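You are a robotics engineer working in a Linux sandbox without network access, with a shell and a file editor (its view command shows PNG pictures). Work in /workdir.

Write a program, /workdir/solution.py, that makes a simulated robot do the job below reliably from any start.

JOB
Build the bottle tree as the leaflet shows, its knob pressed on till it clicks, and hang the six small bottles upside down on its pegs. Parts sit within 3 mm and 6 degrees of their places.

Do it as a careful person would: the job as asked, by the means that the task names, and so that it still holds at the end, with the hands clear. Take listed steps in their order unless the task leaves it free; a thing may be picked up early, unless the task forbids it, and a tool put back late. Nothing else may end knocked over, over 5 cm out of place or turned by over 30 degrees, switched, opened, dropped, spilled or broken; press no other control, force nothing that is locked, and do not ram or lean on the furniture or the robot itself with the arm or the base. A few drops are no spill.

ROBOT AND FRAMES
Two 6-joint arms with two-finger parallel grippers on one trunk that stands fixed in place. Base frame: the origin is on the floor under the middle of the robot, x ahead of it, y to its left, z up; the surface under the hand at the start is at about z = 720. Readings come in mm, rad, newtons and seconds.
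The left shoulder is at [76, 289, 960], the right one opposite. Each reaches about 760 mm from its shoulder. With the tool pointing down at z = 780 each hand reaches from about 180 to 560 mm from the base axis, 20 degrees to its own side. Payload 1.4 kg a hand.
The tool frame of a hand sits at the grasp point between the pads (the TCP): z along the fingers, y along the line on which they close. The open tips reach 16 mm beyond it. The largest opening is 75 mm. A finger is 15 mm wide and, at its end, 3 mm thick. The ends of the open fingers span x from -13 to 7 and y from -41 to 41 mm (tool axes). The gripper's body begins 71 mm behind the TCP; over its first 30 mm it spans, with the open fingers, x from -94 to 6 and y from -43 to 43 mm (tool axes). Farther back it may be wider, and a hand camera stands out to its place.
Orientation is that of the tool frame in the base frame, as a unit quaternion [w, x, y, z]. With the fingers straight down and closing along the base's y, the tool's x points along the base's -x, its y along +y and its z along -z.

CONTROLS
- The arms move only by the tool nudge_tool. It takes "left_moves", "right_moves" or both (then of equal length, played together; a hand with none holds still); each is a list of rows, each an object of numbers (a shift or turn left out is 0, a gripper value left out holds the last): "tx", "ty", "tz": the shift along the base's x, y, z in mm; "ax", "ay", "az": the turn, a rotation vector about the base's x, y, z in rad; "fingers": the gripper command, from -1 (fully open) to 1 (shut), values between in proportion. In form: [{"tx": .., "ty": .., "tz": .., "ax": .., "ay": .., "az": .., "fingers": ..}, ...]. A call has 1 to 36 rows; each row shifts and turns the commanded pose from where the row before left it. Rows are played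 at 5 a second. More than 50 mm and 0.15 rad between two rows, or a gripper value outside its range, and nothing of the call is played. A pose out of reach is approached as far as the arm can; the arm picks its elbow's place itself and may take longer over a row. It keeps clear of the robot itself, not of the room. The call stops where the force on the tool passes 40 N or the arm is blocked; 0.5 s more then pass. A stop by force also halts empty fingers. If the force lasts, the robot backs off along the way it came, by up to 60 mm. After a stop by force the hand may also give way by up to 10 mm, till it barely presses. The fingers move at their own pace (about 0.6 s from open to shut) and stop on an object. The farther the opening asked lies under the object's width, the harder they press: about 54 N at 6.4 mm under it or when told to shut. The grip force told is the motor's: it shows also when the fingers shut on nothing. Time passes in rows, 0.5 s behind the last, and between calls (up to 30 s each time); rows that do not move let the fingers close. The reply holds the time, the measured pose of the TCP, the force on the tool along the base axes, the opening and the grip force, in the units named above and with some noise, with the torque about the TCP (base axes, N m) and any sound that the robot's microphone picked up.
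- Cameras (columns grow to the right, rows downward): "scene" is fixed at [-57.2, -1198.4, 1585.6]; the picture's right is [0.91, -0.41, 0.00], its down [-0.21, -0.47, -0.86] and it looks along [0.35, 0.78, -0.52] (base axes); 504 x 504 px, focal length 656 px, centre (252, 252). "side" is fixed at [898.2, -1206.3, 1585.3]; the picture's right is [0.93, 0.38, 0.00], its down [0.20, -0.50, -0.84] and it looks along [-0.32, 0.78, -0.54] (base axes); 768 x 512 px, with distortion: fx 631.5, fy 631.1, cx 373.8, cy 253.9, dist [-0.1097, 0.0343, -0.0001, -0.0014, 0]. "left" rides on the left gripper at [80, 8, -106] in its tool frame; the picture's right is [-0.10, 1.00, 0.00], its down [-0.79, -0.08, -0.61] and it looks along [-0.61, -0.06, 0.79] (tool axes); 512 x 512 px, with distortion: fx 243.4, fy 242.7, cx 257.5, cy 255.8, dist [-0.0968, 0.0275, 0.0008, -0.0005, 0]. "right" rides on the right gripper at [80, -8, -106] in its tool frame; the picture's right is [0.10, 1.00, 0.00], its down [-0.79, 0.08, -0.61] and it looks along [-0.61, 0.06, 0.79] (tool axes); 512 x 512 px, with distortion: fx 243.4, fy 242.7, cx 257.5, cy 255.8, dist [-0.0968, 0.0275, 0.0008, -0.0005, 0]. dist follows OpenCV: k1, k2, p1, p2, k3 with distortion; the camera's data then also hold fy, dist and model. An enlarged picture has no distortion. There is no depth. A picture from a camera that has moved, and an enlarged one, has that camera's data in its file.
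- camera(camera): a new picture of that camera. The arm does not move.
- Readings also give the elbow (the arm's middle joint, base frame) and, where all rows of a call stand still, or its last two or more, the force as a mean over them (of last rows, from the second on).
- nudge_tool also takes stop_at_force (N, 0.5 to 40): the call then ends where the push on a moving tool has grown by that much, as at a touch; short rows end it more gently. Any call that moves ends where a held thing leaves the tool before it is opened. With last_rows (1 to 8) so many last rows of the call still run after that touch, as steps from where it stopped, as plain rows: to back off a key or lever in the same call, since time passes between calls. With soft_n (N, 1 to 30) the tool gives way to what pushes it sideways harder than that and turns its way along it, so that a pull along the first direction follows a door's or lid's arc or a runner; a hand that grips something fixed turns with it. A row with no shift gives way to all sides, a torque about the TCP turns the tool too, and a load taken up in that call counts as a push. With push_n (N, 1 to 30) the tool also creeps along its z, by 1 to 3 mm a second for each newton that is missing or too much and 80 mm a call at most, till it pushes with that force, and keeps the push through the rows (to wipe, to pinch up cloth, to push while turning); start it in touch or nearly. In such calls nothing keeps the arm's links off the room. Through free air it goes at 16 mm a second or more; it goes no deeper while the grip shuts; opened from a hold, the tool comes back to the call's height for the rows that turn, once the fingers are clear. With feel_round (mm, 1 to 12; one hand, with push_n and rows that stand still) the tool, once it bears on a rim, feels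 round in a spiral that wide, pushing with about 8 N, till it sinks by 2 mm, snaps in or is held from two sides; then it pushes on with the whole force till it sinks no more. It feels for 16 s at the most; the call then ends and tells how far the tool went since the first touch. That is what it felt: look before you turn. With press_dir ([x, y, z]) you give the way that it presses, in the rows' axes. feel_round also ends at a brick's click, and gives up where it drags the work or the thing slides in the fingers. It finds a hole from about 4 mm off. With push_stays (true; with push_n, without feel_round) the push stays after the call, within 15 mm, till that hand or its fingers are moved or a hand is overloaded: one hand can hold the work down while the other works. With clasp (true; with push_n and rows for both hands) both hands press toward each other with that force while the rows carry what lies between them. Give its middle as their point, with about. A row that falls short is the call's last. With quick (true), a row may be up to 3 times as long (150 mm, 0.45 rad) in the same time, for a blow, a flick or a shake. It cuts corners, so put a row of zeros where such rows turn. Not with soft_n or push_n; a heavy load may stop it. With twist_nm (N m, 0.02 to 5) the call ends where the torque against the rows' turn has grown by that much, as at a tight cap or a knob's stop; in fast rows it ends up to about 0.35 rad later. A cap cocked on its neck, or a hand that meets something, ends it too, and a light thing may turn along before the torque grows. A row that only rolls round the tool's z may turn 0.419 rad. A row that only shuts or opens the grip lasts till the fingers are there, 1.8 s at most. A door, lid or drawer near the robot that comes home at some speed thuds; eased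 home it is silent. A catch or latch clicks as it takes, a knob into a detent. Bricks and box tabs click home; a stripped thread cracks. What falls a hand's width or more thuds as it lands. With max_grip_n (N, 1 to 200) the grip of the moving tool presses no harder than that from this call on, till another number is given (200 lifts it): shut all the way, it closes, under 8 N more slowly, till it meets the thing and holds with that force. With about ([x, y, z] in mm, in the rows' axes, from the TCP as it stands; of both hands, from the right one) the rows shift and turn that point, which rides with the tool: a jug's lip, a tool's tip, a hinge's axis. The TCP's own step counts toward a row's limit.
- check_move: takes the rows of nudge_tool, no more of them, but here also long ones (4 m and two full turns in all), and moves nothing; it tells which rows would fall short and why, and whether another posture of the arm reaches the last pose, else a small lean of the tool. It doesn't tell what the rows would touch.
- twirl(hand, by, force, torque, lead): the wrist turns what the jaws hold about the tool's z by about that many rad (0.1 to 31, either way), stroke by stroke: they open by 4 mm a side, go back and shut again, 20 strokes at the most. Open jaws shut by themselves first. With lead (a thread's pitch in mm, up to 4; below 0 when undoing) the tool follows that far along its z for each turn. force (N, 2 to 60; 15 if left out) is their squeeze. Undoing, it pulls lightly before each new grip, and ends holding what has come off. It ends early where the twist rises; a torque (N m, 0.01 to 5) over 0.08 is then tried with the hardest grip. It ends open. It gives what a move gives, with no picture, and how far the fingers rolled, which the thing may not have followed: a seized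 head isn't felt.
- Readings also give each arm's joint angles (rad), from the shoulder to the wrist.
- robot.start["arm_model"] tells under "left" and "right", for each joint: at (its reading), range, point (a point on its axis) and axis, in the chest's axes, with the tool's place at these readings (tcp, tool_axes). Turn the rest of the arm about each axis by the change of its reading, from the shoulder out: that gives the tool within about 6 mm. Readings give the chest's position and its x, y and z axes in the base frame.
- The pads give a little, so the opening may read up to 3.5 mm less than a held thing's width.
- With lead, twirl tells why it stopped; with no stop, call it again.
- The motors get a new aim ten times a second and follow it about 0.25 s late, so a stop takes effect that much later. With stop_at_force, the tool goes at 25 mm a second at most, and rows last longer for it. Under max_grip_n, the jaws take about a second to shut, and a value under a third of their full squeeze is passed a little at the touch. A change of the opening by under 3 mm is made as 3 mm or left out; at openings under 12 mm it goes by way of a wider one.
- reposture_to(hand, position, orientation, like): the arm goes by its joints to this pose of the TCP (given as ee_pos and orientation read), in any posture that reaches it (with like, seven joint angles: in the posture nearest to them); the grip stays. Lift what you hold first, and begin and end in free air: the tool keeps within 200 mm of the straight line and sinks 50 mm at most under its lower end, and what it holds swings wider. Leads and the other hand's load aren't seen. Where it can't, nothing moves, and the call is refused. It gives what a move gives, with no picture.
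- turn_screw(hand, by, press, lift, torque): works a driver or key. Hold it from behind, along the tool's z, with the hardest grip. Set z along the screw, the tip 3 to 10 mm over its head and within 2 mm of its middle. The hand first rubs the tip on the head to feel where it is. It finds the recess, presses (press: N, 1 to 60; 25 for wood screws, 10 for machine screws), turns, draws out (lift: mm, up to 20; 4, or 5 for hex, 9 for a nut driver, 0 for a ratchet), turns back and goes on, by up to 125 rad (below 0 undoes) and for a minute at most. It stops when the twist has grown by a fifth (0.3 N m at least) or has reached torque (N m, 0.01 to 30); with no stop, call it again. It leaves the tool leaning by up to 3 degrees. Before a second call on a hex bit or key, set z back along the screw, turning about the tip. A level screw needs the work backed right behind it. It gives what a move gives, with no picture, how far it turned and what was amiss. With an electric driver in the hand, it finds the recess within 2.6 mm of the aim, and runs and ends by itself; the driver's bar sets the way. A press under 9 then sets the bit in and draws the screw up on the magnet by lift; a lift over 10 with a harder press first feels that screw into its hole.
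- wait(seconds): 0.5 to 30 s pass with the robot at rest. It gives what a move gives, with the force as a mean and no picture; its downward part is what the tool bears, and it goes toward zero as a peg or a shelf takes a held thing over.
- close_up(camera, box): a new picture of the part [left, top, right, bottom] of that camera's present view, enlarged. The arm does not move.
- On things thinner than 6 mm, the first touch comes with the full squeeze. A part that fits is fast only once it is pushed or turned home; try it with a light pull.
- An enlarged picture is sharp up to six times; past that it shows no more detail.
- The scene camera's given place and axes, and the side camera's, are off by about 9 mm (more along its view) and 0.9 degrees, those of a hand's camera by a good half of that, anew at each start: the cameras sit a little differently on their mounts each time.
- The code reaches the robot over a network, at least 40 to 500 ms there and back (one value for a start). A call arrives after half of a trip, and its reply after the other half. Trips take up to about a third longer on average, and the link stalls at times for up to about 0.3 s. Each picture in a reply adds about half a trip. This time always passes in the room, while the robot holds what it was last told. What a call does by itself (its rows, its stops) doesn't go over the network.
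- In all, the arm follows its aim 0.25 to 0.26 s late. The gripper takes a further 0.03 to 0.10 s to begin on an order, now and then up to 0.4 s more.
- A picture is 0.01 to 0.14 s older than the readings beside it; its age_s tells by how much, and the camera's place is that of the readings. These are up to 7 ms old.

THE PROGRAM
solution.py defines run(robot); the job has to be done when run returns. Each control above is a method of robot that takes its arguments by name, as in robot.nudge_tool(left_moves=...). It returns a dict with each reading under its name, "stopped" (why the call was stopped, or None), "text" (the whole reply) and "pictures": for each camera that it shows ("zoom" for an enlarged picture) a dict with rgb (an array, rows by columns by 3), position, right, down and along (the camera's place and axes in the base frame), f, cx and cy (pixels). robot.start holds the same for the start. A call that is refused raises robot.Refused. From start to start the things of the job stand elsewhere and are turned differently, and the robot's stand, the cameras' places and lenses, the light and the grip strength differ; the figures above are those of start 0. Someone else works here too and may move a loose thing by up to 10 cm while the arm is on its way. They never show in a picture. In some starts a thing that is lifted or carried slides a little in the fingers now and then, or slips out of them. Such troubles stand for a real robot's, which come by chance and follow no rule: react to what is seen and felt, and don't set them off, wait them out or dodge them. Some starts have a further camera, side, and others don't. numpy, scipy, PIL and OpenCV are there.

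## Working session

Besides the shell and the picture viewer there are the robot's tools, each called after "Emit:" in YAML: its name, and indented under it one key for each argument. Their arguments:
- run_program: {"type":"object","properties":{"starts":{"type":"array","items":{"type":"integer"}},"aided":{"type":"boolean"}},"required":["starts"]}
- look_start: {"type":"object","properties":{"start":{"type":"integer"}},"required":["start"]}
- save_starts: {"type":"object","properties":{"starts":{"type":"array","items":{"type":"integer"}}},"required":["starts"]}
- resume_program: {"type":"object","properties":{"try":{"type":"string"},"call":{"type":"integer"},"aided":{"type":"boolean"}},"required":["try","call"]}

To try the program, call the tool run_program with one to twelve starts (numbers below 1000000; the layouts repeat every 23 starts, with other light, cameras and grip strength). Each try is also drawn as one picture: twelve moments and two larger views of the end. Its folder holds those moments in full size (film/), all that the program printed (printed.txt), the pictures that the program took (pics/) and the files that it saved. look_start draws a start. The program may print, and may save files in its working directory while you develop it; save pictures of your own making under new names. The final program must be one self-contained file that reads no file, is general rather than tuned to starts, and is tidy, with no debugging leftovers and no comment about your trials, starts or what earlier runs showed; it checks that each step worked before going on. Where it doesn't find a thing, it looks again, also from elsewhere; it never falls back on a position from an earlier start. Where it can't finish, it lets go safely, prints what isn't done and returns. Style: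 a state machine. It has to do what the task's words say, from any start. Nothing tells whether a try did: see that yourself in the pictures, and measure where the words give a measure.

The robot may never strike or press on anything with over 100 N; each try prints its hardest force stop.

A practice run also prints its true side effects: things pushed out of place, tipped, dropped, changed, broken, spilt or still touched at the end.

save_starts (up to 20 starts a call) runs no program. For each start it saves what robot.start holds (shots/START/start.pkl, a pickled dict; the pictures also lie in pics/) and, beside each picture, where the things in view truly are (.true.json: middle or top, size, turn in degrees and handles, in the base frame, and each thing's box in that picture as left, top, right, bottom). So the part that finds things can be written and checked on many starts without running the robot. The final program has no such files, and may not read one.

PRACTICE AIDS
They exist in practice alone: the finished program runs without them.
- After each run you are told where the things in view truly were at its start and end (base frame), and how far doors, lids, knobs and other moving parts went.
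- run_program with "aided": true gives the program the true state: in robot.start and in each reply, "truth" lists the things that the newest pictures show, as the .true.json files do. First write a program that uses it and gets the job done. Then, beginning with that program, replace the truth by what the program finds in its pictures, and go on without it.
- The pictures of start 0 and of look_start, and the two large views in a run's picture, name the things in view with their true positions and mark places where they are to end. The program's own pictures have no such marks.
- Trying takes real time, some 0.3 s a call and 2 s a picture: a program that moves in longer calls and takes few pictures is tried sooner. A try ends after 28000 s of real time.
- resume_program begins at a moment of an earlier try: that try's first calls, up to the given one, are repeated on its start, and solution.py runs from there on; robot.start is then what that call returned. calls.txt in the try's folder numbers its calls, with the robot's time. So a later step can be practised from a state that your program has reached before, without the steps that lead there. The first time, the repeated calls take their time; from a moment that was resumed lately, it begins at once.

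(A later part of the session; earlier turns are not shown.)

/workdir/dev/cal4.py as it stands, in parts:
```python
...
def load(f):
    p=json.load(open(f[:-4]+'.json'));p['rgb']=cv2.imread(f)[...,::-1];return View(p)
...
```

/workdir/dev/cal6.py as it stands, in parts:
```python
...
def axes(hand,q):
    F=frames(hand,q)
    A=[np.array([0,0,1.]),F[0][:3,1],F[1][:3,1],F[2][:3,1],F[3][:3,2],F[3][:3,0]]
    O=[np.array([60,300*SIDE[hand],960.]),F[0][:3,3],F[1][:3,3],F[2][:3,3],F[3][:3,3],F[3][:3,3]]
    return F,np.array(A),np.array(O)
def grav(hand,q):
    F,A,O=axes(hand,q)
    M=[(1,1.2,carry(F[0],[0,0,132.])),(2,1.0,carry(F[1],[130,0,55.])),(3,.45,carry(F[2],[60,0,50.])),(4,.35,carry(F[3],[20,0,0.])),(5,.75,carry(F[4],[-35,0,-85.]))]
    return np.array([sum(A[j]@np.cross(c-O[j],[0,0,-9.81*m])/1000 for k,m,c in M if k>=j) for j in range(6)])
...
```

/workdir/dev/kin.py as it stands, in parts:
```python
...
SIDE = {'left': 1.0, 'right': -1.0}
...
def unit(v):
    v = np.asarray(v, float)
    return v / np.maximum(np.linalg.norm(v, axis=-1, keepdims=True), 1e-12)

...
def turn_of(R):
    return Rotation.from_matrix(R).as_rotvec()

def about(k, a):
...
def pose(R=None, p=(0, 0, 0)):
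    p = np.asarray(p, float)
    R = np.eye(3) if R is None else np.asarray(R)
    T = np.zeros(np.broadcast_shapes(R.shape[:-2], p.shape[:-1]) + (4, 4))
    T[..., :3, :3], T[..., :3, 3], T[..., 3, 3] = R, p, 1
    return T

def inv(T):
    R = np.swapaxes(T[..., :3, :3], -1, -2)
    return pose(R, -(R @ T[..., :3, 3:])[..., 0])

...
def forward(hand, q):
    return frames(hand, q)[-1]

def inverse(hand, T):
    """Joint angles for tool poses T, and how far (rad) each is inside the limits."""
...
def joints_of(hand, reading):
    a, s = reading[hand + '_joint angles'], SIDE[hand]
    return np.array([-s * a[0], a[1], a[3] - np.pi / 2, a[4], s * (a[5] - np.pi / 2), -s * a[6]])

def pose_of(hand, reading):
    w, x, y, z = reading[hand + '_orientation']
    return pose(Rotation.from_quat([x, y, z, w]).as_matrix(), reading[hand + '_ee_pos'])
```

View /workdir/tmp/m1.png

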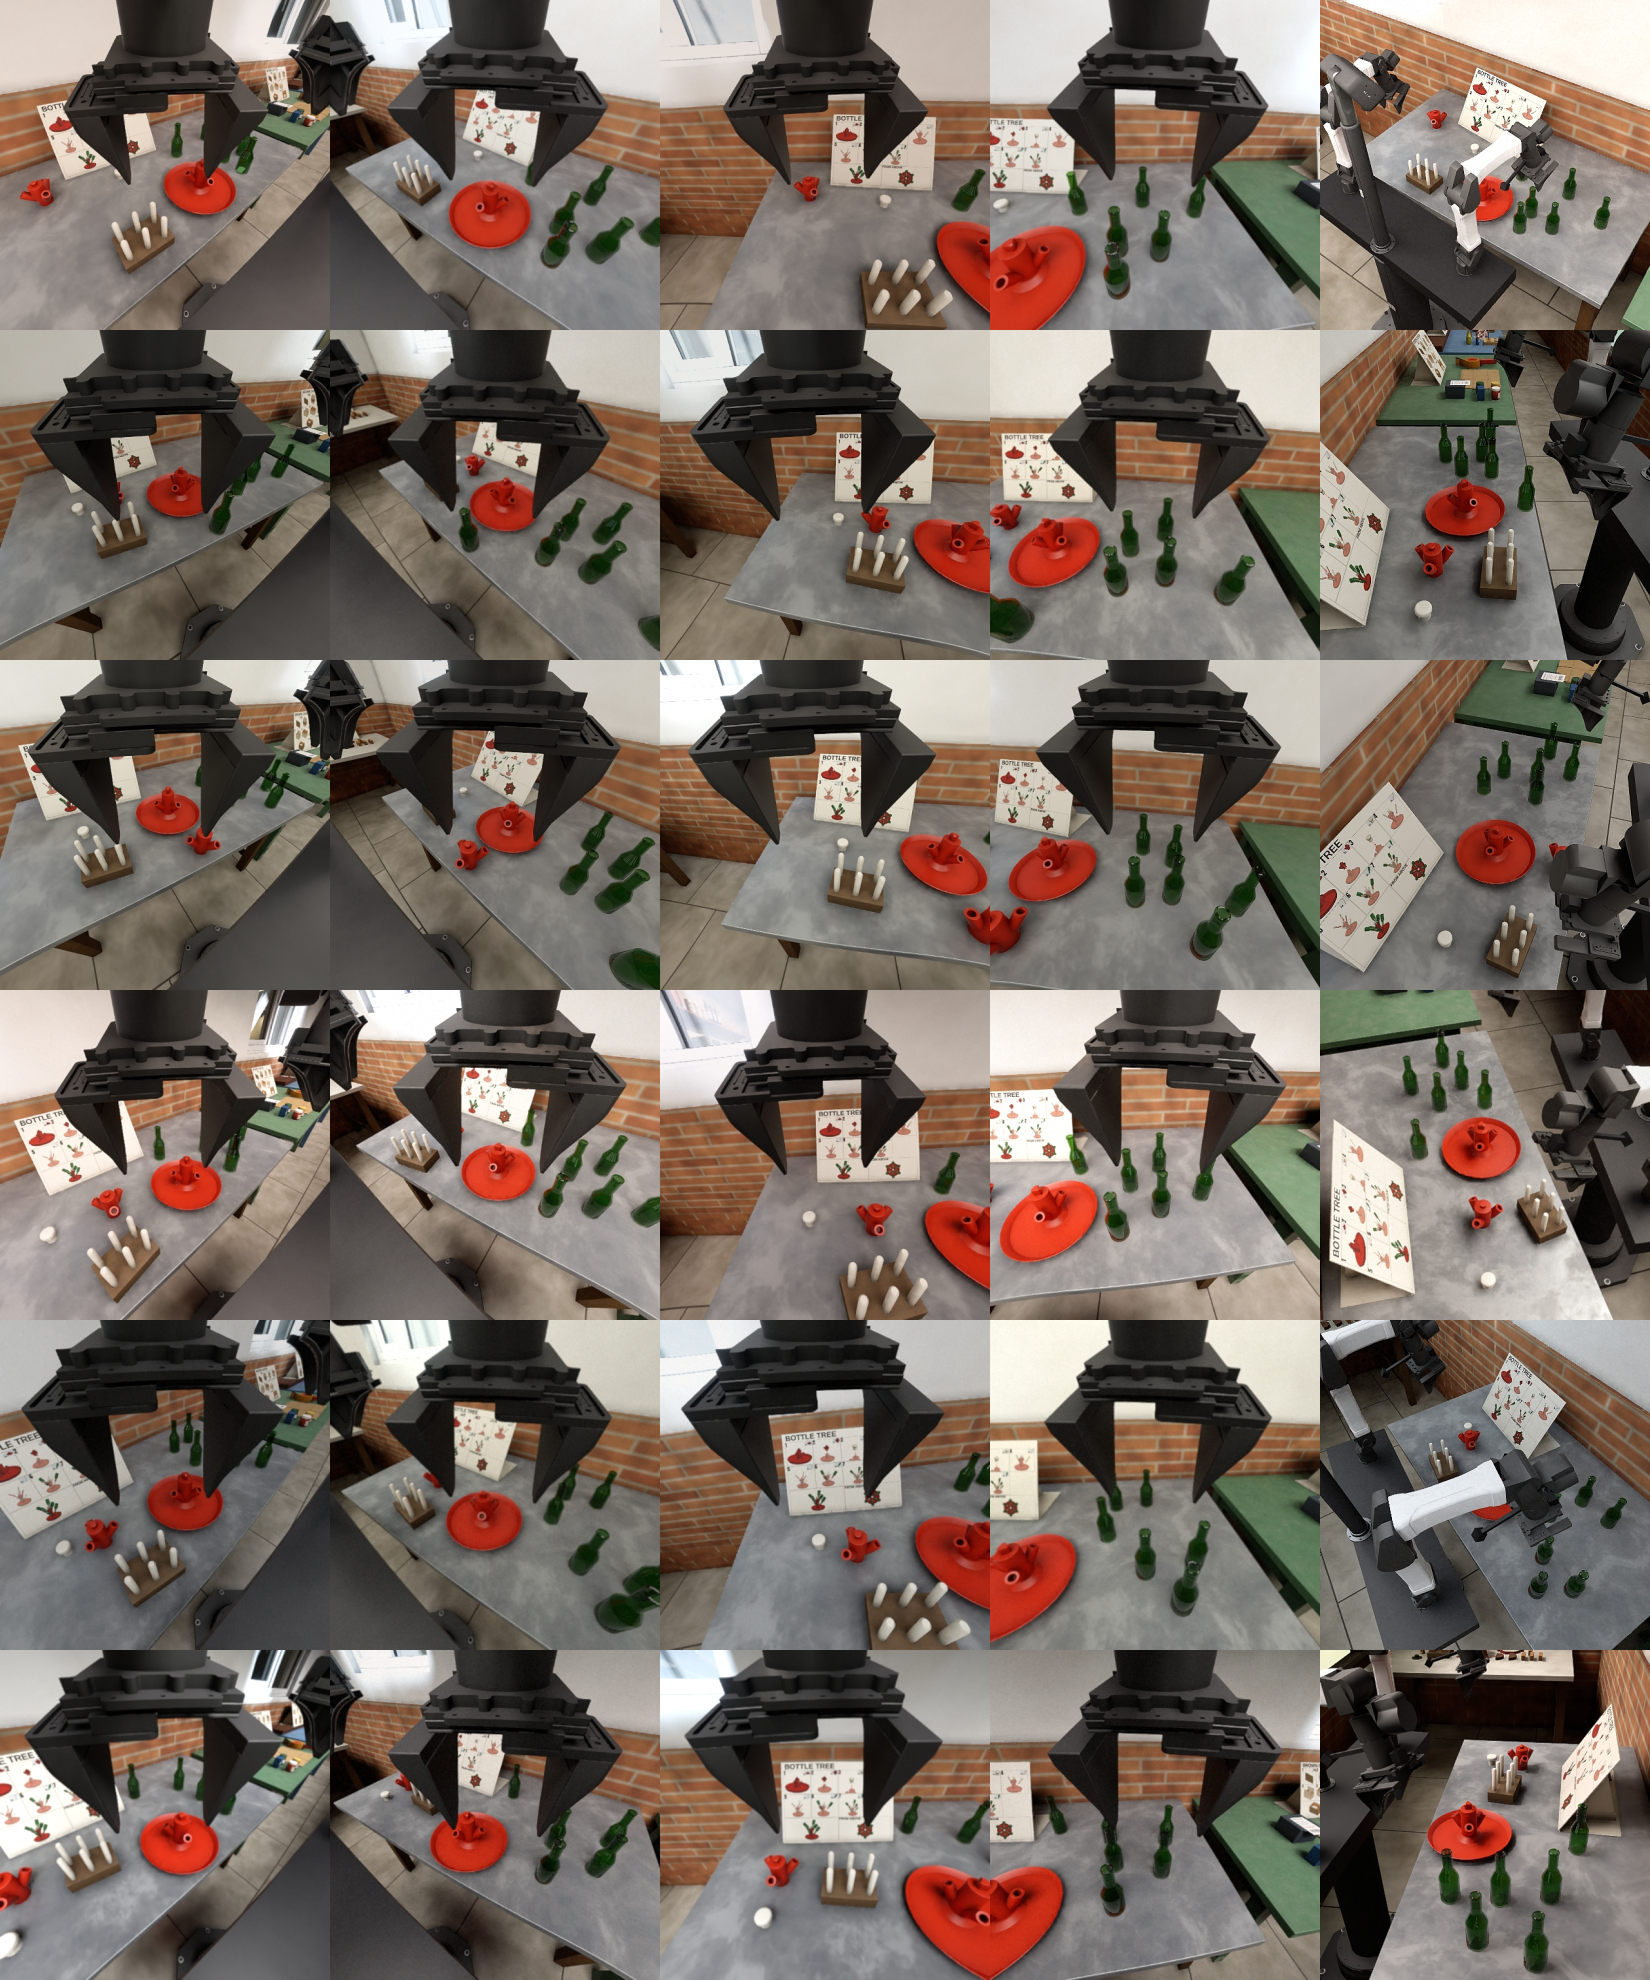

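View /workdir/tmp/m2.png

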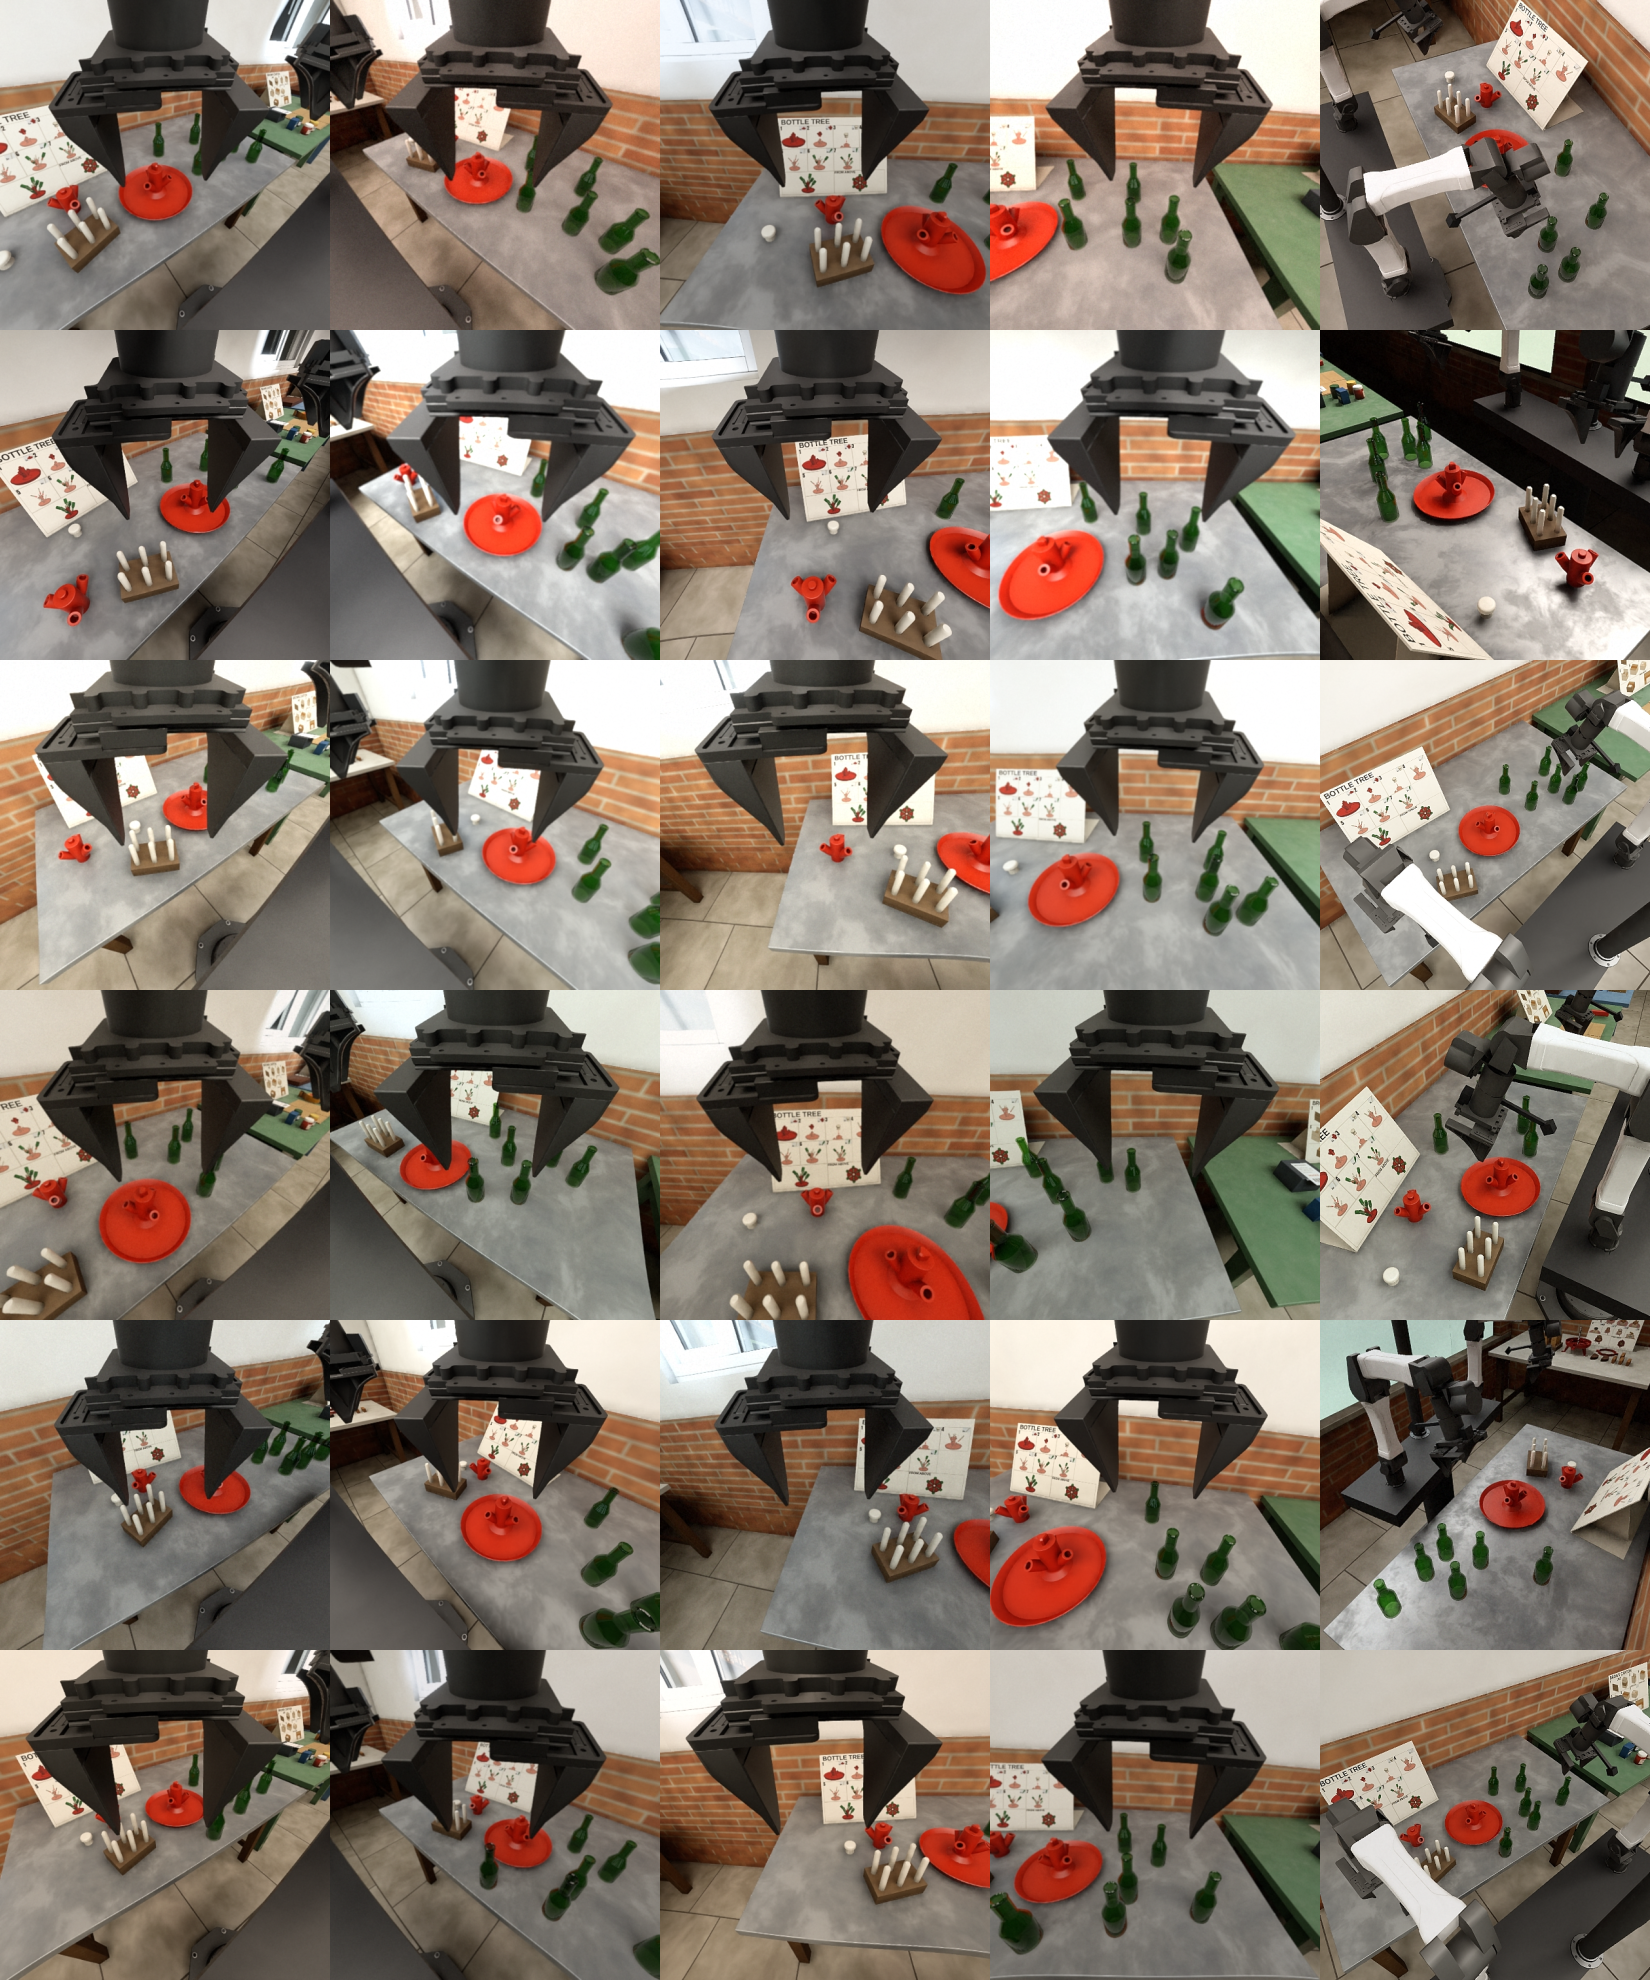

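```bash
cd /workdir/dev && cat > stiff.py <<'EOF'
from kin import *
import pickle
np.set_printoptions(precision=2,suppress=True,linewidth=170)
exec(open('cal6.py').read().split("for hand in SIDE")[0].split("out,cmds")[1].split('\n',1)[1])
for run in('006_start4','008_start16'):
  LOG=[l for l in pickle.load(open(f'/workdir/runs/{run}/log.pkl','rb')) if l[0]!='pic']
  for hand in SIDE:
    E=[];Tau=[];G=[];DQ=[];last=None
    for h,c,r in LOG:
        if h!=hand: continue
        q=joints_of(h,r);qc=inverse(h,c)[0];F,A,O=axes(h,q);p=F[4][:3,3]
        f=np.array(r[h+'_wrist_force']);m=np.array(r[h+'_wrist_torque'])
        tau=np.array([A[j]@(np.cross((p-O[j])/1000,f)+m) for j in range(6)])
        E.append(qc-q);Tau.append(tau);G.append(grav(h,q));DQ.append(q-last if last is not None else 0*q);last=q
    E,Tau,G,DQ=map(np.array,(E,Tau,G,DQ));print(run,hand,len(E))
    for j in range(6):
        X=np.c_[E[:,j],np.ones(len(E))];k=np.linalg.lstsq(X,Tau[:,j],rcond=None)[0]
        m=abs(DQ[:,j])>.05;s=np.sign(DQ[m,j]);Y=np.c_[s,np.ones(m.sum()),s*(abs(G[m,j])-abs(G[m,j]).mean()),G[m,j]-G[m,j].mean()]
        b=np.linalg.lstsq(Y,E[m,j]*1000,rcond=1e-3)[0]
        print('  j',j+1,'k',k,'res Nm %.3f'%np.std(X@k-Tau[:,j]),' n',m.sum(),'band,bias,s|g|,g',b,'res %.1f'%np.std(Y@b-E[m,j]*1000))
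print(LOG[-1][2]['text'])
EOF
python stiff.py; tail -50 /workdir/runs/006_start4/printed.txt | cut -c1-140
```

```text
006_start4 left 62
  j 1 k [-46.84   0.05] res Nm 0.325  n 9 band,bias,s|g|,g [ 7.41 -0.86  0.    0.  ] res 3.0
  j 2 k [25.93  0.29] res Nm 0.632  n 6 band,bias,s|g|,g [ 9.97 16.05 -6.5   7.76] res 1.2
  j 3 k [-101.83   -0.43] res Nm 0.437  n 8 band,bias,s|g|,g [24.63 -0.96  2.41 12.64] res 4.3
  j 4 k [56.13  0.3 ] res Nm 1.005  n 8 band,bias,s|g|,g [ 116.75  -93.81 -173.55  181.62] res 1.0
  j 5 k [4.3  0.07] res Nm 0.104  n 8 band,bias,s|g|,g [18.14 -2.29 10.14 -2.38] res 3.2
  j 6 k [-10.67   0.04] res Nm 0.092  n 12 band,bias,s|g|,g [  19.3     2.04 -100.1   -75.01] res 4.0
006_start4 right 6
  j 1 k [-53.43   0.01] res Nm 0.164  n 5 band,bias,s|g|,g [ 6.13 -2.07  0.    0.  ] res 0.7
  j 2 k [-1.36  0.09] res Nm 0.620  n 3 band,bias,s|g|,g [13.02 10.89 -3.86  1.83] res 0.0
  j 3 k [-77.29   0.15] res Nm 0.454  n 3 band,bias,s|g|,g [16.35 -4.45  6.68 11.94] res 0.0
  j 4 k [21.    0.28] res Nm 0.674  n 3 band,bias,s|g|,g [23.23  2.04 -4.86 -2.71] res 0.0
  j 5 k [ 1.27 -0.01] res Nm 0.124  n 4 band,bias,s|g|,g [19.15  0.04 61.31  6.26] res 0.0
  j 6 k [-5.51 -0.06] res Nm 0.111  n 5 band,bias,s|g|,g [ 22.12  -5.47 105.98 -99.76] res 0.3
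008_start16 left 15
  j 1 k [-34.11   0.58] res Nm 0.524  n 12 band,bias,s|g|,g [8.1  1.45 0.   0.  ] res 3.5
  j 2 k [19.47  0.4 ] res Nm 0.838  n 12 band,bias,s|g|,g [24.08 -2.45  1.29  0.25] res 4.6
  j 3 k [-105.81   -0.21] res Nm 0.769  n 13 band,bias,s|g|,g [16.4  -5.07  4.94  9.82] res 5.6
  j 4 k [42.3   0.11] res Nm 1.327  n 13 band,bias,s|g|,g [19.28  1.05  2.36 -1.39] res 6.0
  j 5 k [2.6  0.05] res Nm 0.216  n 13 band,bias,s|g|,g [18.65 -1.57 11.09 -3.59] res 1.6
  j 6 k [-8.5  -0.13] res Nm 0.162  n 14 band,bias,s|g|,g [14.19  1.08 46.1  48.89] res 2.6
008_start16 right 26
  j 1 k [-40.69   0.02] res Nm 0.768  n 23 band,bias,s|g|,g [8.53 2.28 0.   0.  ] res 2.4
  j 2 k [ 7.28 -0.12] res Nm 0.709  n 23 band,bias,s|g|,g [21.94  0.78  1.37  1.19] res 4.3
  j 3 k [-81.99   0.07] res Nm 0.484  n 20 band,bias,s|g|,g [21.51 -2.96 -1.28  0.73] res 5.3
  j 4 k [13.12 -0.11] res Nm 1.119  n 24 band,bias,s|g|,g [18.26  7.73  1.62  9.17] res 15.6
  j 5 k [ 4.59 -0.03] res Nm 0.164  n 19 band,bias,s|g|,g [20.91  0.31 -5.7   4.05] res 3.5
  j 6 k [-2.45 -0.06] res Nm 0.170  n 21 band,bias,s|g|,g [  18.18   -0.82 -109.28  -29.45] res 9.4
t: 140.5
left_ee_pos: [333.0, 486.1, 1063.6]
left_orientation: [0.209, -0.277, 0.935, 0.074]
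left_wrist_force: [0.3, -1.6, -4.0]
left_wrist_torque: [0.13, -0.02, -0.04]
left_gripper_width: 75.0
left_grip_force: 0.1
left_joint angles: [-0.588, 0.019, 0.0, 1.489, 1.185, 1.588, -0.016]
left_elbow: [81.1, 314.0, 1223.9]
right_ee_pos: [351.5, -87.0, 823.6]
right_orientation: [-0.272, 0.85, -0.451, 0.016]
right_wrist_force: [4.6, 1.8, -1.5]
right_wrist_torque: [0.03, -0.11, 0.01]
right_gripper_width: 37.9
right_grip_force: 0.0
right_joint angles: [0.665, 0.18, 0.0, 2.429, 0.009, 1.386, -1.45]
right_elbow: [113.1, -257.9, 1219.8]
right joints allow a turn about the tool's z of: [3.665, -0.524]
chest position: [0.1, -0.0, 960.2]
chest axes: [[1.0, 0.0, 0.0], [0.0, 1.0, 0.0], [0.0, 0.0, 1.0]]
right t 99.5 None err [-0.117  0.127  0.594] dq [  7.499 -21.622  22.13  -27.538 -21.51  -15.702] F [-5.3, 2.8, -2.4] []
left t 104.8 None err [-8.041  7.114 -1.255] dq [  3.    -24.     26.204  17.      9.204  -2.   ] F [-5.1, 4.4, -2.8] []
0 10 left t 105.7 None err [-7.841  4.014 -0.755] dq [ -3.842 -24.658  32.542   5.285  14.565  -9.276] F [-6.5, 2.7, -3.0] []
0 1 left t 106.6 None err [-6.241  3.014  1.245] dq [ -4.998 -23.273  24.413   4.022  15.283 -10.182] F [-6.9, 3.4, -3.4] []
0 1 left t 107.5 None err [-7.141  3.114  1.245] dq [ -6.149 -26.897  29.309   2.743  13.999 -11.084] F [-6.4, 2.2, -2.5] []
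0 1 left t 108.4 None err [-6.641  2.214  2.145] dq [ -7.295 -27.531  26.232   1.446  14.711 -11.981] F [-7.4, 3.1, -2.7] []
0 1 left t 109.3 None err [-7.341  2.014  1.545] dq [ -6.436 -27.174  31.181   0.132  15.42  -12.875] F [-7.2, 3.2, -3.4] []
0 -1 left t 110.2 None err [-6.341  1.914  1.445] dq [ -5.295 -23.531  26.232   1.446  14.711 -11.981] F [-6.4, 2.6, -3.3] []
0 -1 left t 111.1 None err [-5.341  1.914  1.545] dq [ -6.149 -19.897  21.309   2.743  13.999 -11.084] F [-6.0, 1.9, -2.7] []
0 -1 left t 112.0 None err [-4.441  1.814  1.645] dq [ -4.998 -16.273  16.413   4.022  13.283 -10.182] F [-4.5, 3.5, -2.6] []
0 -1 left t 112.9 None err [-3.541  1.714  1.745] dq [ -3.842 -12.658  11.542   5.285  12.565  -9.276] F [-2.4, 1.4, -2.4] []
0 -1 left t 113.8 None err [-2.641  1.514  1.745] dq [ -2.681 -11.052   6.697   6.531  11.843  -8.367] F [-1.6, 1.0, -0.5] []
0 -1 left t 114.7 None err [-1.641  1.614  1.845] dq [-1.515 -7.456  1.878  7.76  11.118 -7.454] F [-0.7, -0.4, 0.3] []
0 -1 left t 115.7 None err [-0.841  1.514  1.745] dq [-2.344 -3.869 -2.917  8.972 10.39  -6.536] F [0.3, -1.2, 0.9] []
0 -1 left t 116.7 None err [-0.041  1.314  1.845] dq [-1.168 -0.29  -7.686 10.168  9.659 -5.615] F [2.0, -1.1, 2.1] []
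0 -1 left t 117.6 None err [0.159 1.114 1.045] dq [  0.014   3.279 -11.431  11.347   8.925  -4.689] F [2.8, -0.9, 2.6] []
0 -1 left t 118.5 None err [0.959 1.214 0.045] dq [  1.201   6.84  -12.152  12.51    8.187  -3.76 ] F [4.4, -2.3, 2.8] []
0 -4 left t 119.5 None err [ 1.059  2.214 -5.955] dq [  3.     21.    -13.796  17.      7.204  -2.   ] F [5.4, -2.2, 2.9] []
1 10 left t 120.4 None err [ -0.841  -2.886 -11.455] dq [-11.426  36.747 -18.147  22.481  17.143 -17.568] F [6.3, -3.5, 1.5] []
1 1 left t 121.3 None err [ -0.941  -3.086 -10.155] dq [-11.698  32.566 -17.489  21.978  17.555 -19.348] F [5.6, -4.1, 2.4] []
1 1 left t 122.2 None err [ -0.641  -2.986 -10.155] dq [ -9.975  34.376 -19.815  22.465  16.971 -19.132] F [6.0, -4.4, 3.5] []
1 1 left t 123.1 None err [ -0.541  -3.186 -10.055] dq [-11.258  33.176 -20.123  22.943  18.389 -20.921] F [5.6, -3.8, 2.8] []
1 1 left t 124.0 None err [ -0.241  -1.986 -10.055] dq [ -7.546  32.965 -19.416  21.412  15.811 -19.714] F [6.7, -4.2, 3.1] []
1 -1 left t 124.9 None err [ -0.441  -0.886 -10.755] dq [ -5.258  31.176 -13.123  18.943  14.389 -17.921] F [7.0, -4.3, 2.1] []
1 -1 left t 125.8 None err [ -0.341   0.014 -10.755] dq [ -2.975  29.376 -10.815  16.465  12.971 -16.132] F [5.2, -3.5, 1.9] []
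1 -1 left t 126.7 None err [ -0.441   0.814 -10.755] dq [ -2.698  27.566  -8.489  15.978  11.555 -14.348] F [5.8, -2.7, 1.5] []
1 -1 left t 127.6 None err [ -0.641   1.314 -10.655] dq [ -0.426  25.747  -6.147  15.481  10.143 -12.568] F [4.0, -2.9, 1.0] []
1 -1 left t 128.5 None err [ -0.741   1.714 -10.955] dq [ -0.159  23.917  -3.788  14.976  10.734 -10.792] F [2.8, -2.5, 0.8] []
1 -1 left t 129.4 None err [ -0.941   2.314 -10.955] dq [ 0.102 22.078 -1.413 14.461  9.329 -9.021] F [3.5, -1.2, -0.2] []
1 -1 left t 130.3 None err [ -1.241   2.914 -10.855] dq [ 2.358 20.228  0.98  13.936  7.927 -7.253] F [2.9, -0.8, -0.2] []
1 -1 left t 131.2 None err [ -1.341   3.714 -10.855] dq [ 3.609 18.368  3.389 13.402  6.528 -5.49 ] F [2.5, -1.5, 0.6] []
1 -1 left t 132.1 None err [ -1.441   4.614 -10.855] dq [ 5.854 16.499  5.816 12.859  5.132 -5.731] F [2.5, -0.9, 0.4] []
1 -1 left t 133.0 None err [ -1.441   5.514 -10.855] dq [ 8.094 14.619  8.259 12.306  3.74  -3.977] F [1.1, 0.9, -0.9] []
1 -4 left t 134.0 None err [ -2.941   6.314 -11.055] dq [10.     7.    18.204 10.     0.204  3.   ] F [-0.3, 1.5, -2.4] []
2 10 left t 134.9 None err [ 2.459  3.314 -9.155] dq [ 10.      4.555  28.129 -26.481   0.204   3.   ] F [-1.9, 2.1, -3.3] []
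2 1 left t 135.8 None err [ 1.659  3.814 -9.955] dq [ 10.      4.217  28.551 -21.564   0.204   3.   ] F [-2.7, 2.6, -3.4] []
2 1 left t 136.7 None err [ 1.759  3.614 -8.455] dq [  8.      3.862  23.996 -20.655   0.204   3.   ] F [-3.2, 3.4, -4.2] []
2 1 left t 137.6 None err [ 1.859  3.514 -8.355] dq [  8.      3.49   23.466 -21.753   0.204   3.   ] F [-2.1, 2.4, -3.2] []
2 1 left t 138.6 None err [ 1.959  3.514 -8.455] dq [  8.      3.1    24.961 -19.858   0.204   3.   ] F [-3.0, 2.7, -3.1] []
2 -1 left t 139.5 None err [ 1.759  3.414 -7.055] dq [  8.      3.49   18.466 -14.753   0.204   3.   ] F [-1.4, 1.8, -3.0] []
2 -1 left t 140.4 None err [ 1.759  3.514 -6.055] dq [  8.      3.862  13.996 -10.655   0.204   3.   ] F [-0.4, 1.2, -1.6] []
2 -1 left t 141.3 None err [ 1.559  3.214 -4.955] dq [ 8.     4.217  9.551 -6.564  0.204  3.   ] F [1.3, 0.1, -0.4] []
2 -1 left t 142.2 None err [ 1.659  3.214 -4.055] dq [ 8.     4.555  5.129 -2.481  0.204  3.   ] F [0.6, 0.4, -0.8] []
2 -1 left t 143.1 None err [ 1.659  3.214 -3.055] dq [8.    4.875 0.732 1.596 0.204 3.   ] F [2.3, -0.4, 0.5] []
2 -1 left t 144.0 None err [ 1.659  3.214 -2.055] dq [ 8.     5.179 -3.642  5.666  0.204  3.   ] F [3.2, -0.6, 1.3] []
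2 -1 left t 144.8 None err [ 1.559  3.014 -1.155] dq [ 6.     5.465 -7.991  9.73   0.204  3.   ] F [2.9, -0.1, 1.3] []
2 -1 left t 145.8 None err [ 1.559  3.014 -0.155] dq [  6.      5.734 -12.318  13.787   0.204   3.   ] F [4.4, -2.1, 2.6] []
2 -1 left t 146.6 None err [ 0.859  3.414 -0.155] dq [  6.      5.987 -13.621  17.838   0.204   3.   ] F [4.0, -0.5, 2.5] []
2 -1 left t 147.6 None err [ 0.459  3.214 -0.255] dq [  6.      6.223 -13.902  18.882   0.204   3.   ] F [4.2, -1.2, 2.9] []
2 -4 left t 148.4 None err [0.859 3.014 0.445] dq [  6.      7.    -16.796  21.      0.204   3.   ] F [4.2, -0.9, 3.0] []
```

```bash
cd /workdir/dev && cat > stiff2.py <<'EOF'
from kin import *
import pickle
from scipy.optimize import least_squares
np.set_printoptions(precision=2,suppress=True,linewidth=170)
exec(open('cal6.py').read().split("for hand in SIDE")[0].split("out,cmds")[1].split('\n',1)[1])
for run in('006_start4','008_start16'):
  LOG=[l for l in pickle.load(open(f'/workdir/runs/{run}/log.pkl','rb')) if l[0]!='pic']
  D=[]
  for h,c,r in LOG:
        q=joints_of(h,r);qc=inverse(h,c)[0];F,A,O=axes(h,q);p=F[4][:3,3]
        J=np.r_[np.cross(A,(p-O)/1000).T,A.T]
        D.append((J,qc-q,np.r_[r[h+'_wrist_force'],r[h+'_wrist_torque']],grav(h,q)))
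  def res(x):
    out=[]
    for J,e,w,g in D:
        tau=-x[:6]*e+x[9:15]*g*.01
        W=np.diag([1,1,1,x[7],x[7],x[7]]);Js=W@J
        pred=W@np.linalg.solve(Js@Js.T+x[6]**2*np.eye(6),Js@tau)
        out.append((pred-w)*[1,1,1,20,20,20])
    return np.r_[np.concatenate(out),x[9:15]*.1]
  o=least_squares(res,np.r_[80,80,80,10,10,10,.03,.2,0,np.zeros(6)],loss='soft_l1');print(o.x,o.fun[:-6].reshape(-1,6).std(0),np.array([d[2] for d in D]).std(0))
EOF
python stiff2.py
```

```text
[74.77 -4.61 98.19 -5.28 16.94 -5.26 78.84  0.    0.   -0.    0.01 -0.08  0.    0.   -0.  ] [4.55 2.58 2.23 1.15 1.16 1.13] [4.55 2.58 2.23 0.06 0.06 0.06]
[   50.02   -17.49   -49.3    152.89   188.18   141.68 -1187.77  -179.79    -0.      -0.       1.98     1.78     1.41     0.42     0.06] [4.29 4.25 2.93 0.74 0.68 0.63] [4.29 4.25 2.93 0.08 0.07 0.07]
```

```bash
cd /workdir/dev && cat >> stiff2.py <<'EOF'
  for name,B in(('pinv',lambda J:np.linalg.pinv(J[:3].T)),('full',lambda J:np.linalg.inv(J.T)[:3]),('j123',lambda J:np.c_[np.linalg.inv(J[:3,:3].T),np.zeros((3,3))])):
    X=np.concatenate([B(J)*e for J,e,w,g in D]);y=np.concatenate([w[:3] for J,e,w,g in D])
    k=np.linalg.lstsq(X,y,rcond=None)[0];print(name,k,(X@k-y).std())
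  X=np.concatenate([J[3:]*e for J,e,w,g in D]);y=np.concatenate([w[3:] for J,e,w,g in D]);k=np.linalg.lstsq(X,y,rcond=None)[0];print('tq',k,(X@k-y).std())
  X=np.concatenate([np.linalg.inv(J.T)[3:]*e for J,e,w,g in D]);k=np.linalg.lstsq(X,y,rcond=None)[0];print('tq',k,(X@k-y).std())
EOF
python stiff2.py
```

```text
[74.77 -4.61 98.19 -5.28 16.94 -5.26 78.84  0.    0.   -0.    0.01 -0.08  0.    0.   -0.  ] [4.55 2.58 2.23 1.15 1.16 1.13] [4.55 2.58 2.23 0.06 0.06 0.06]
pinv [ -62.36  -18.62 -144.24    1.39   -0.29   69.89] 1.3750927187612387
full [-40.55 -34.03 -26.15  -6.84  11.12  -7.06] 0.7431829637727737
j123 [-48.47 -10.75 -54.79   0.     0.     0.  ] 1.797503205748393
tq [ 0.64 -0.15 -0.75 -4.53 -3.72 -3.44] 0.02349786177616847
tq [-2.13 -0.24  0.53 -2.72 -2.67 -3.28] 0.028022442983979632
[   50.02   -17.49   -49.3    152.89   188.18   141.68 -1187.77  -179.79    -0.      -0.       1.98     1.78     1.41     0.42     0.06] [4.29 4.25 2.93 0.74 0.68 0.63] [4.29 4.25 2.93 0.08 0.07 0.07]
pinv [ -33.73  -13.08 -115.2     6.38   26.46  -47.41] 2.1549897141640995
full [-32.11 -27.16 -23.72  -2.23   3.24  -4.78] 1.3419065446543963
j123 [-37.89  -7.49 -55.04   0.     0.     0.  ] 2.282037980136536
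tq [-1.08  0.41  1.22 -3.11 -4.16 -3.02] 0.035060344067171394
tq [-2.04  0.4  -0.3  -1.63 -2.77 -2.23] 0.041902106046222486
```

```bash
cd /workdir/dev && cat > stiff3.py <<'EOF'
exec(open('stiff2.py').read().split("  def res")[0].replace("for run in('006_start4','008_start16'):","for run in('006_start4',):"))
y=np.concatenate([w*[1,1,1,20,20,20] for J,e,w,g in D]);R=[]
for L in(.03,.05,.1,.15,.2,.3,.5,1):
  for lam in(0.003,.01,.02,.03,.05,.08,.12,.2):
    W=np.diag([1,1,1,L,L,L]);X=np.concatenate([np.diag([1,1,1,20,20,20])@W@np.linalg.solve(W@J@J.T@W+lam**2*np.eye(6),W@J)*e for J,e,w,g in D])
    k=np.linalg.lstsq(X,y,rcond=None)[0];R.append(((X@k-y).std(),L,lam,k,(X@k-y).reshape(-1,6).std(0)))
for r in sorted(R,key=lambda r:r[0])[:6]: print(r)
EOF
python stiff3.py
```

```text
(np.float64(1.0747276732553606), 0.05, 0.2, array([ -83.89,  -37.22, -192.46,   -4.01,  -57.95,  -67.71]), array([1.35, 0.98, 1.03, 0.7 , 0.95, 0.52]))
(np.float64(1.0974316472850965), 0.03, 0.12, array([ -78.89,  -25.68, -157.24,   -2.32,  -55.03,  -62.73]), array([1.35, 1.02, 1.13, 0.7 , 0.91, 0.51]))
(np.float64(1.1307581361722312), 0.03, 0.2, array([ -89.57,  -34.88, -188.18,    3.81,  -70.89, -134.78]), array([1.38, 1.05, 1.04, 0.93, 1.05, 0.6 ]))
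(np.float64(1.1620470177799944), 0.1, 0.2, array([ -53.46,  -29.37, -173.83,    0.52,  -19.5 ,  -25.71]), array([1.53, 0.91, 0.94, 0.84, 1.31, 0.58]))
(np.float64(1.1715518436852328), 0.03, 0.08, array([ -61.61,  -21.53, -130.33,    2.79,  -29.85,  -33.41]), array([1.43, 0.95, 1.27, 0.82, 1.17, 0.5 ]))
(np.float64(1.1817272261501068), 0.05, 0.12, array([ -58.68,  -23.48, -137.43,    4.84,  -25.1 ,  -29.71]), array([1.46, 0.94, 1.2 , 0.86, 1.27, 0.51]))
```

```bash
cd /workdir && cat dev/kin.py > solution.py && cat >> solution.py <<'EOF'
import pickle
np.set_printoptions(precision=1,suppress=True,linewidth=170)
KEYS=['tx','ty','tz','ax','ay','az']
class Arm:
    def __init__(s,robot,hand):
        s.robot,s.hand=robot,hand;s.r=robot.start;s.q=joints_of(hand,s.r);s.aim=inverse(hand,pose_of(hand,s.r))[0]
        b=np.array([8,24,20,19,19,17.])/1000;s.lag=np.array([-b,b]);s.log=[]
    def play(s,Q,**kw):
        Q=[s.aim]+list(Q);rows=[]
        for a,b in zip(Q[:-1],Q[1:]):
            n=1
            while True:
                T=forward(s.hand,np.linspace(a,b,n+1));d=np.diff(T[:,:3,3],axis=0);w=turn_of(T[1:,:3,:3]@np.swapaxes(T[:-1,:3,:3],1,2))
                if np.linalg.norm(d,axis=1).max()<49 and np.linalg.norm(w,axis=1).max()<.148: break
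                n+=1
            rows+=[dict(zip(KEYS,map(float,r))) for r in np.c_[d,w]]
        q0=s.q
        for i in range(0,len(rows),36): s.r=s.robot.nudge_tool(**{s.hand+'_moves':rows[i:i+36]},**kw)
        s.aim=Q[-1];s.q=joints_of(s.hand,s.r);s.log.append((q0,s.q,s.aim,s.r['t']))
    def glide(s,goal,n,dead=.0015,**kw):
        q0=s.q;d=goal-q0;way=(d>0).astype(int);J=np.arange(6);lag=np.where(abs(d)>dead,s.lag[way,J],s.aim-q0-d)
        u=np.linspace(0,1,n+1)[1:,None];u=u*u*(3-2*u) if n>3 else u
        pre=np.where(abs(d)>dead,q0+.85*lag,s.aim)
        s.play([pre]+list(np.where(abs(d)>dead,q0+u*d+lag,s.aim)),**kw)
        if not s.r['stopped']:
            e=s.aim-s.q;moved=(s.q-q0)*np.sign(d)>.0015;stuck=(abs(d)>dead)&~moved
            old=s.lag[way,J];new=np.where(moved,old+.6*(e-old),np.where(stuck,e,old));s.lag[way,J]=new
    def err(s,goal): return forward(s.hand,s.q)[:3,3]-forward(s.hand,goal)[:3,3]
def run(robot):
    rng=np.random.default_rng(0);A=Arm(robot,'left');B=Arm(robot,'right')
    B.glide(np.array([-.2,0,-.1,1.3,0,0]),12)
    for base in ([-.5,.4,-.1,.7,-.3,.4],[-.7,.7,-.6,.9,.4,-.5]):
        g=np.array(base);A.glide(g,12);print('big',A.err(g),(A.q-g)*1000)
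        for k in range(10):
            size=[25,8,3,15,2][k%5];g=inverse('left',pose(None,unit(rng.normal(size=3))*size)@forward('left',A.q))[0];line=f'{size:3d}'
            for it in range(3):
                A.glide(g,3 if size>10 and it==0 else 1);e=np.linalg.norm(A.err(g));line+=f' | {e:.1f} {(A.q-g)*1000}'
                if e<.6: break
            print(line)
        print(A.lag*1000)
    def probe(tag):
        for d in(60,90):
            A.play([inverse('left',pose(None,[0,0,d/3])@forward('left',A.aim))[0]])
        print(tag,'assumed aim - q after lift',(A.aim-A.q)*1000,'pos',-A.err(A.aim),'t',A.r['t'])
    def show(tag,r): print(tag,{k:v for k,v in r.items() if k not in('pictures','truth','text') and 'right' not in k and 'chest' not in k})
    top=pose(about(2,.6)@about(1,np.pi-.5),[440,520,790]);g=inverse('left',top)[0]
    truth=robot.start['truth']
    robot.nudge_tool(left_moves=[dict(fingers=1)])
    A.glide(inverse('left',pose(None,[0,0,180])@top)[0],14);A.glide(g,8);A.glide(inverse('left',pose(None,[0,0,-40])@top)[0],3)
    probe('free')
    def sync():
        T=forward('left',A.aim);x,y,z,w=Rotation.from_matrix(T[:3,:3]).as_quat();t=A.r['t']
        A.r=robot.reposture_to(hand='left',position=list(T[:3,3]),orientation=[w,x,y,z]);A.q=joints_of('left',A.r);print('sync took',A.r['t']-t,(A.aim-A.q)*1000)
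    sync();low=inverse('left',pose(None,[0,0,-40])@top)[0]
    A.glide(low,3);probe('after sync')
    A.glide(low,3);A.glide(inverse('left',pose(None,[0,0,-90])@top)[0],8,stop_at_force=10);show('stop',A.r);print('aim-q',(A.aim-A.q)*1000)
    A.aim=A.q.copy();probe('after stop, assuming aim=q');sync()
    A.glide(low,3);A.glide(inverse('left',pose(None,[0,0,-58])@top)[0],3);show('touch',A.r)
    A.r=robot.nudge_tool(left_moves=[{}]*8,push_n=20,press_dir=[0,0,-1]);A.q=joints_of('left',A.r);show('push',A.r)
    A.r=robot.wait(seconds=.5);show('wait',A.r)
    probe('after push, assuming aim unchanged');sync()
    A.glide(low,3);A.glide(inverse('left',pose(None,[0,0,-58])@top)[0],3);q=A.q;a=A.aim
    for d in(10,20,30,40):
        A.play([inverse('left',pose(None,[0,0,-d])@forward('left',a))[0]]);print('press',d,A.err(q),A.r['left_wrist_force'],A.r['left_wrist_torque'],(A.aim-A.q)*1000,A.r['stopped'])
    probe('plain');probe('plain')
    print(robot.check_move(left_moves=[dict(tz=10)]))
    pickle.dump(A.log,open('log.pkl','wb'))
EOF
```

```text
(no output)
```

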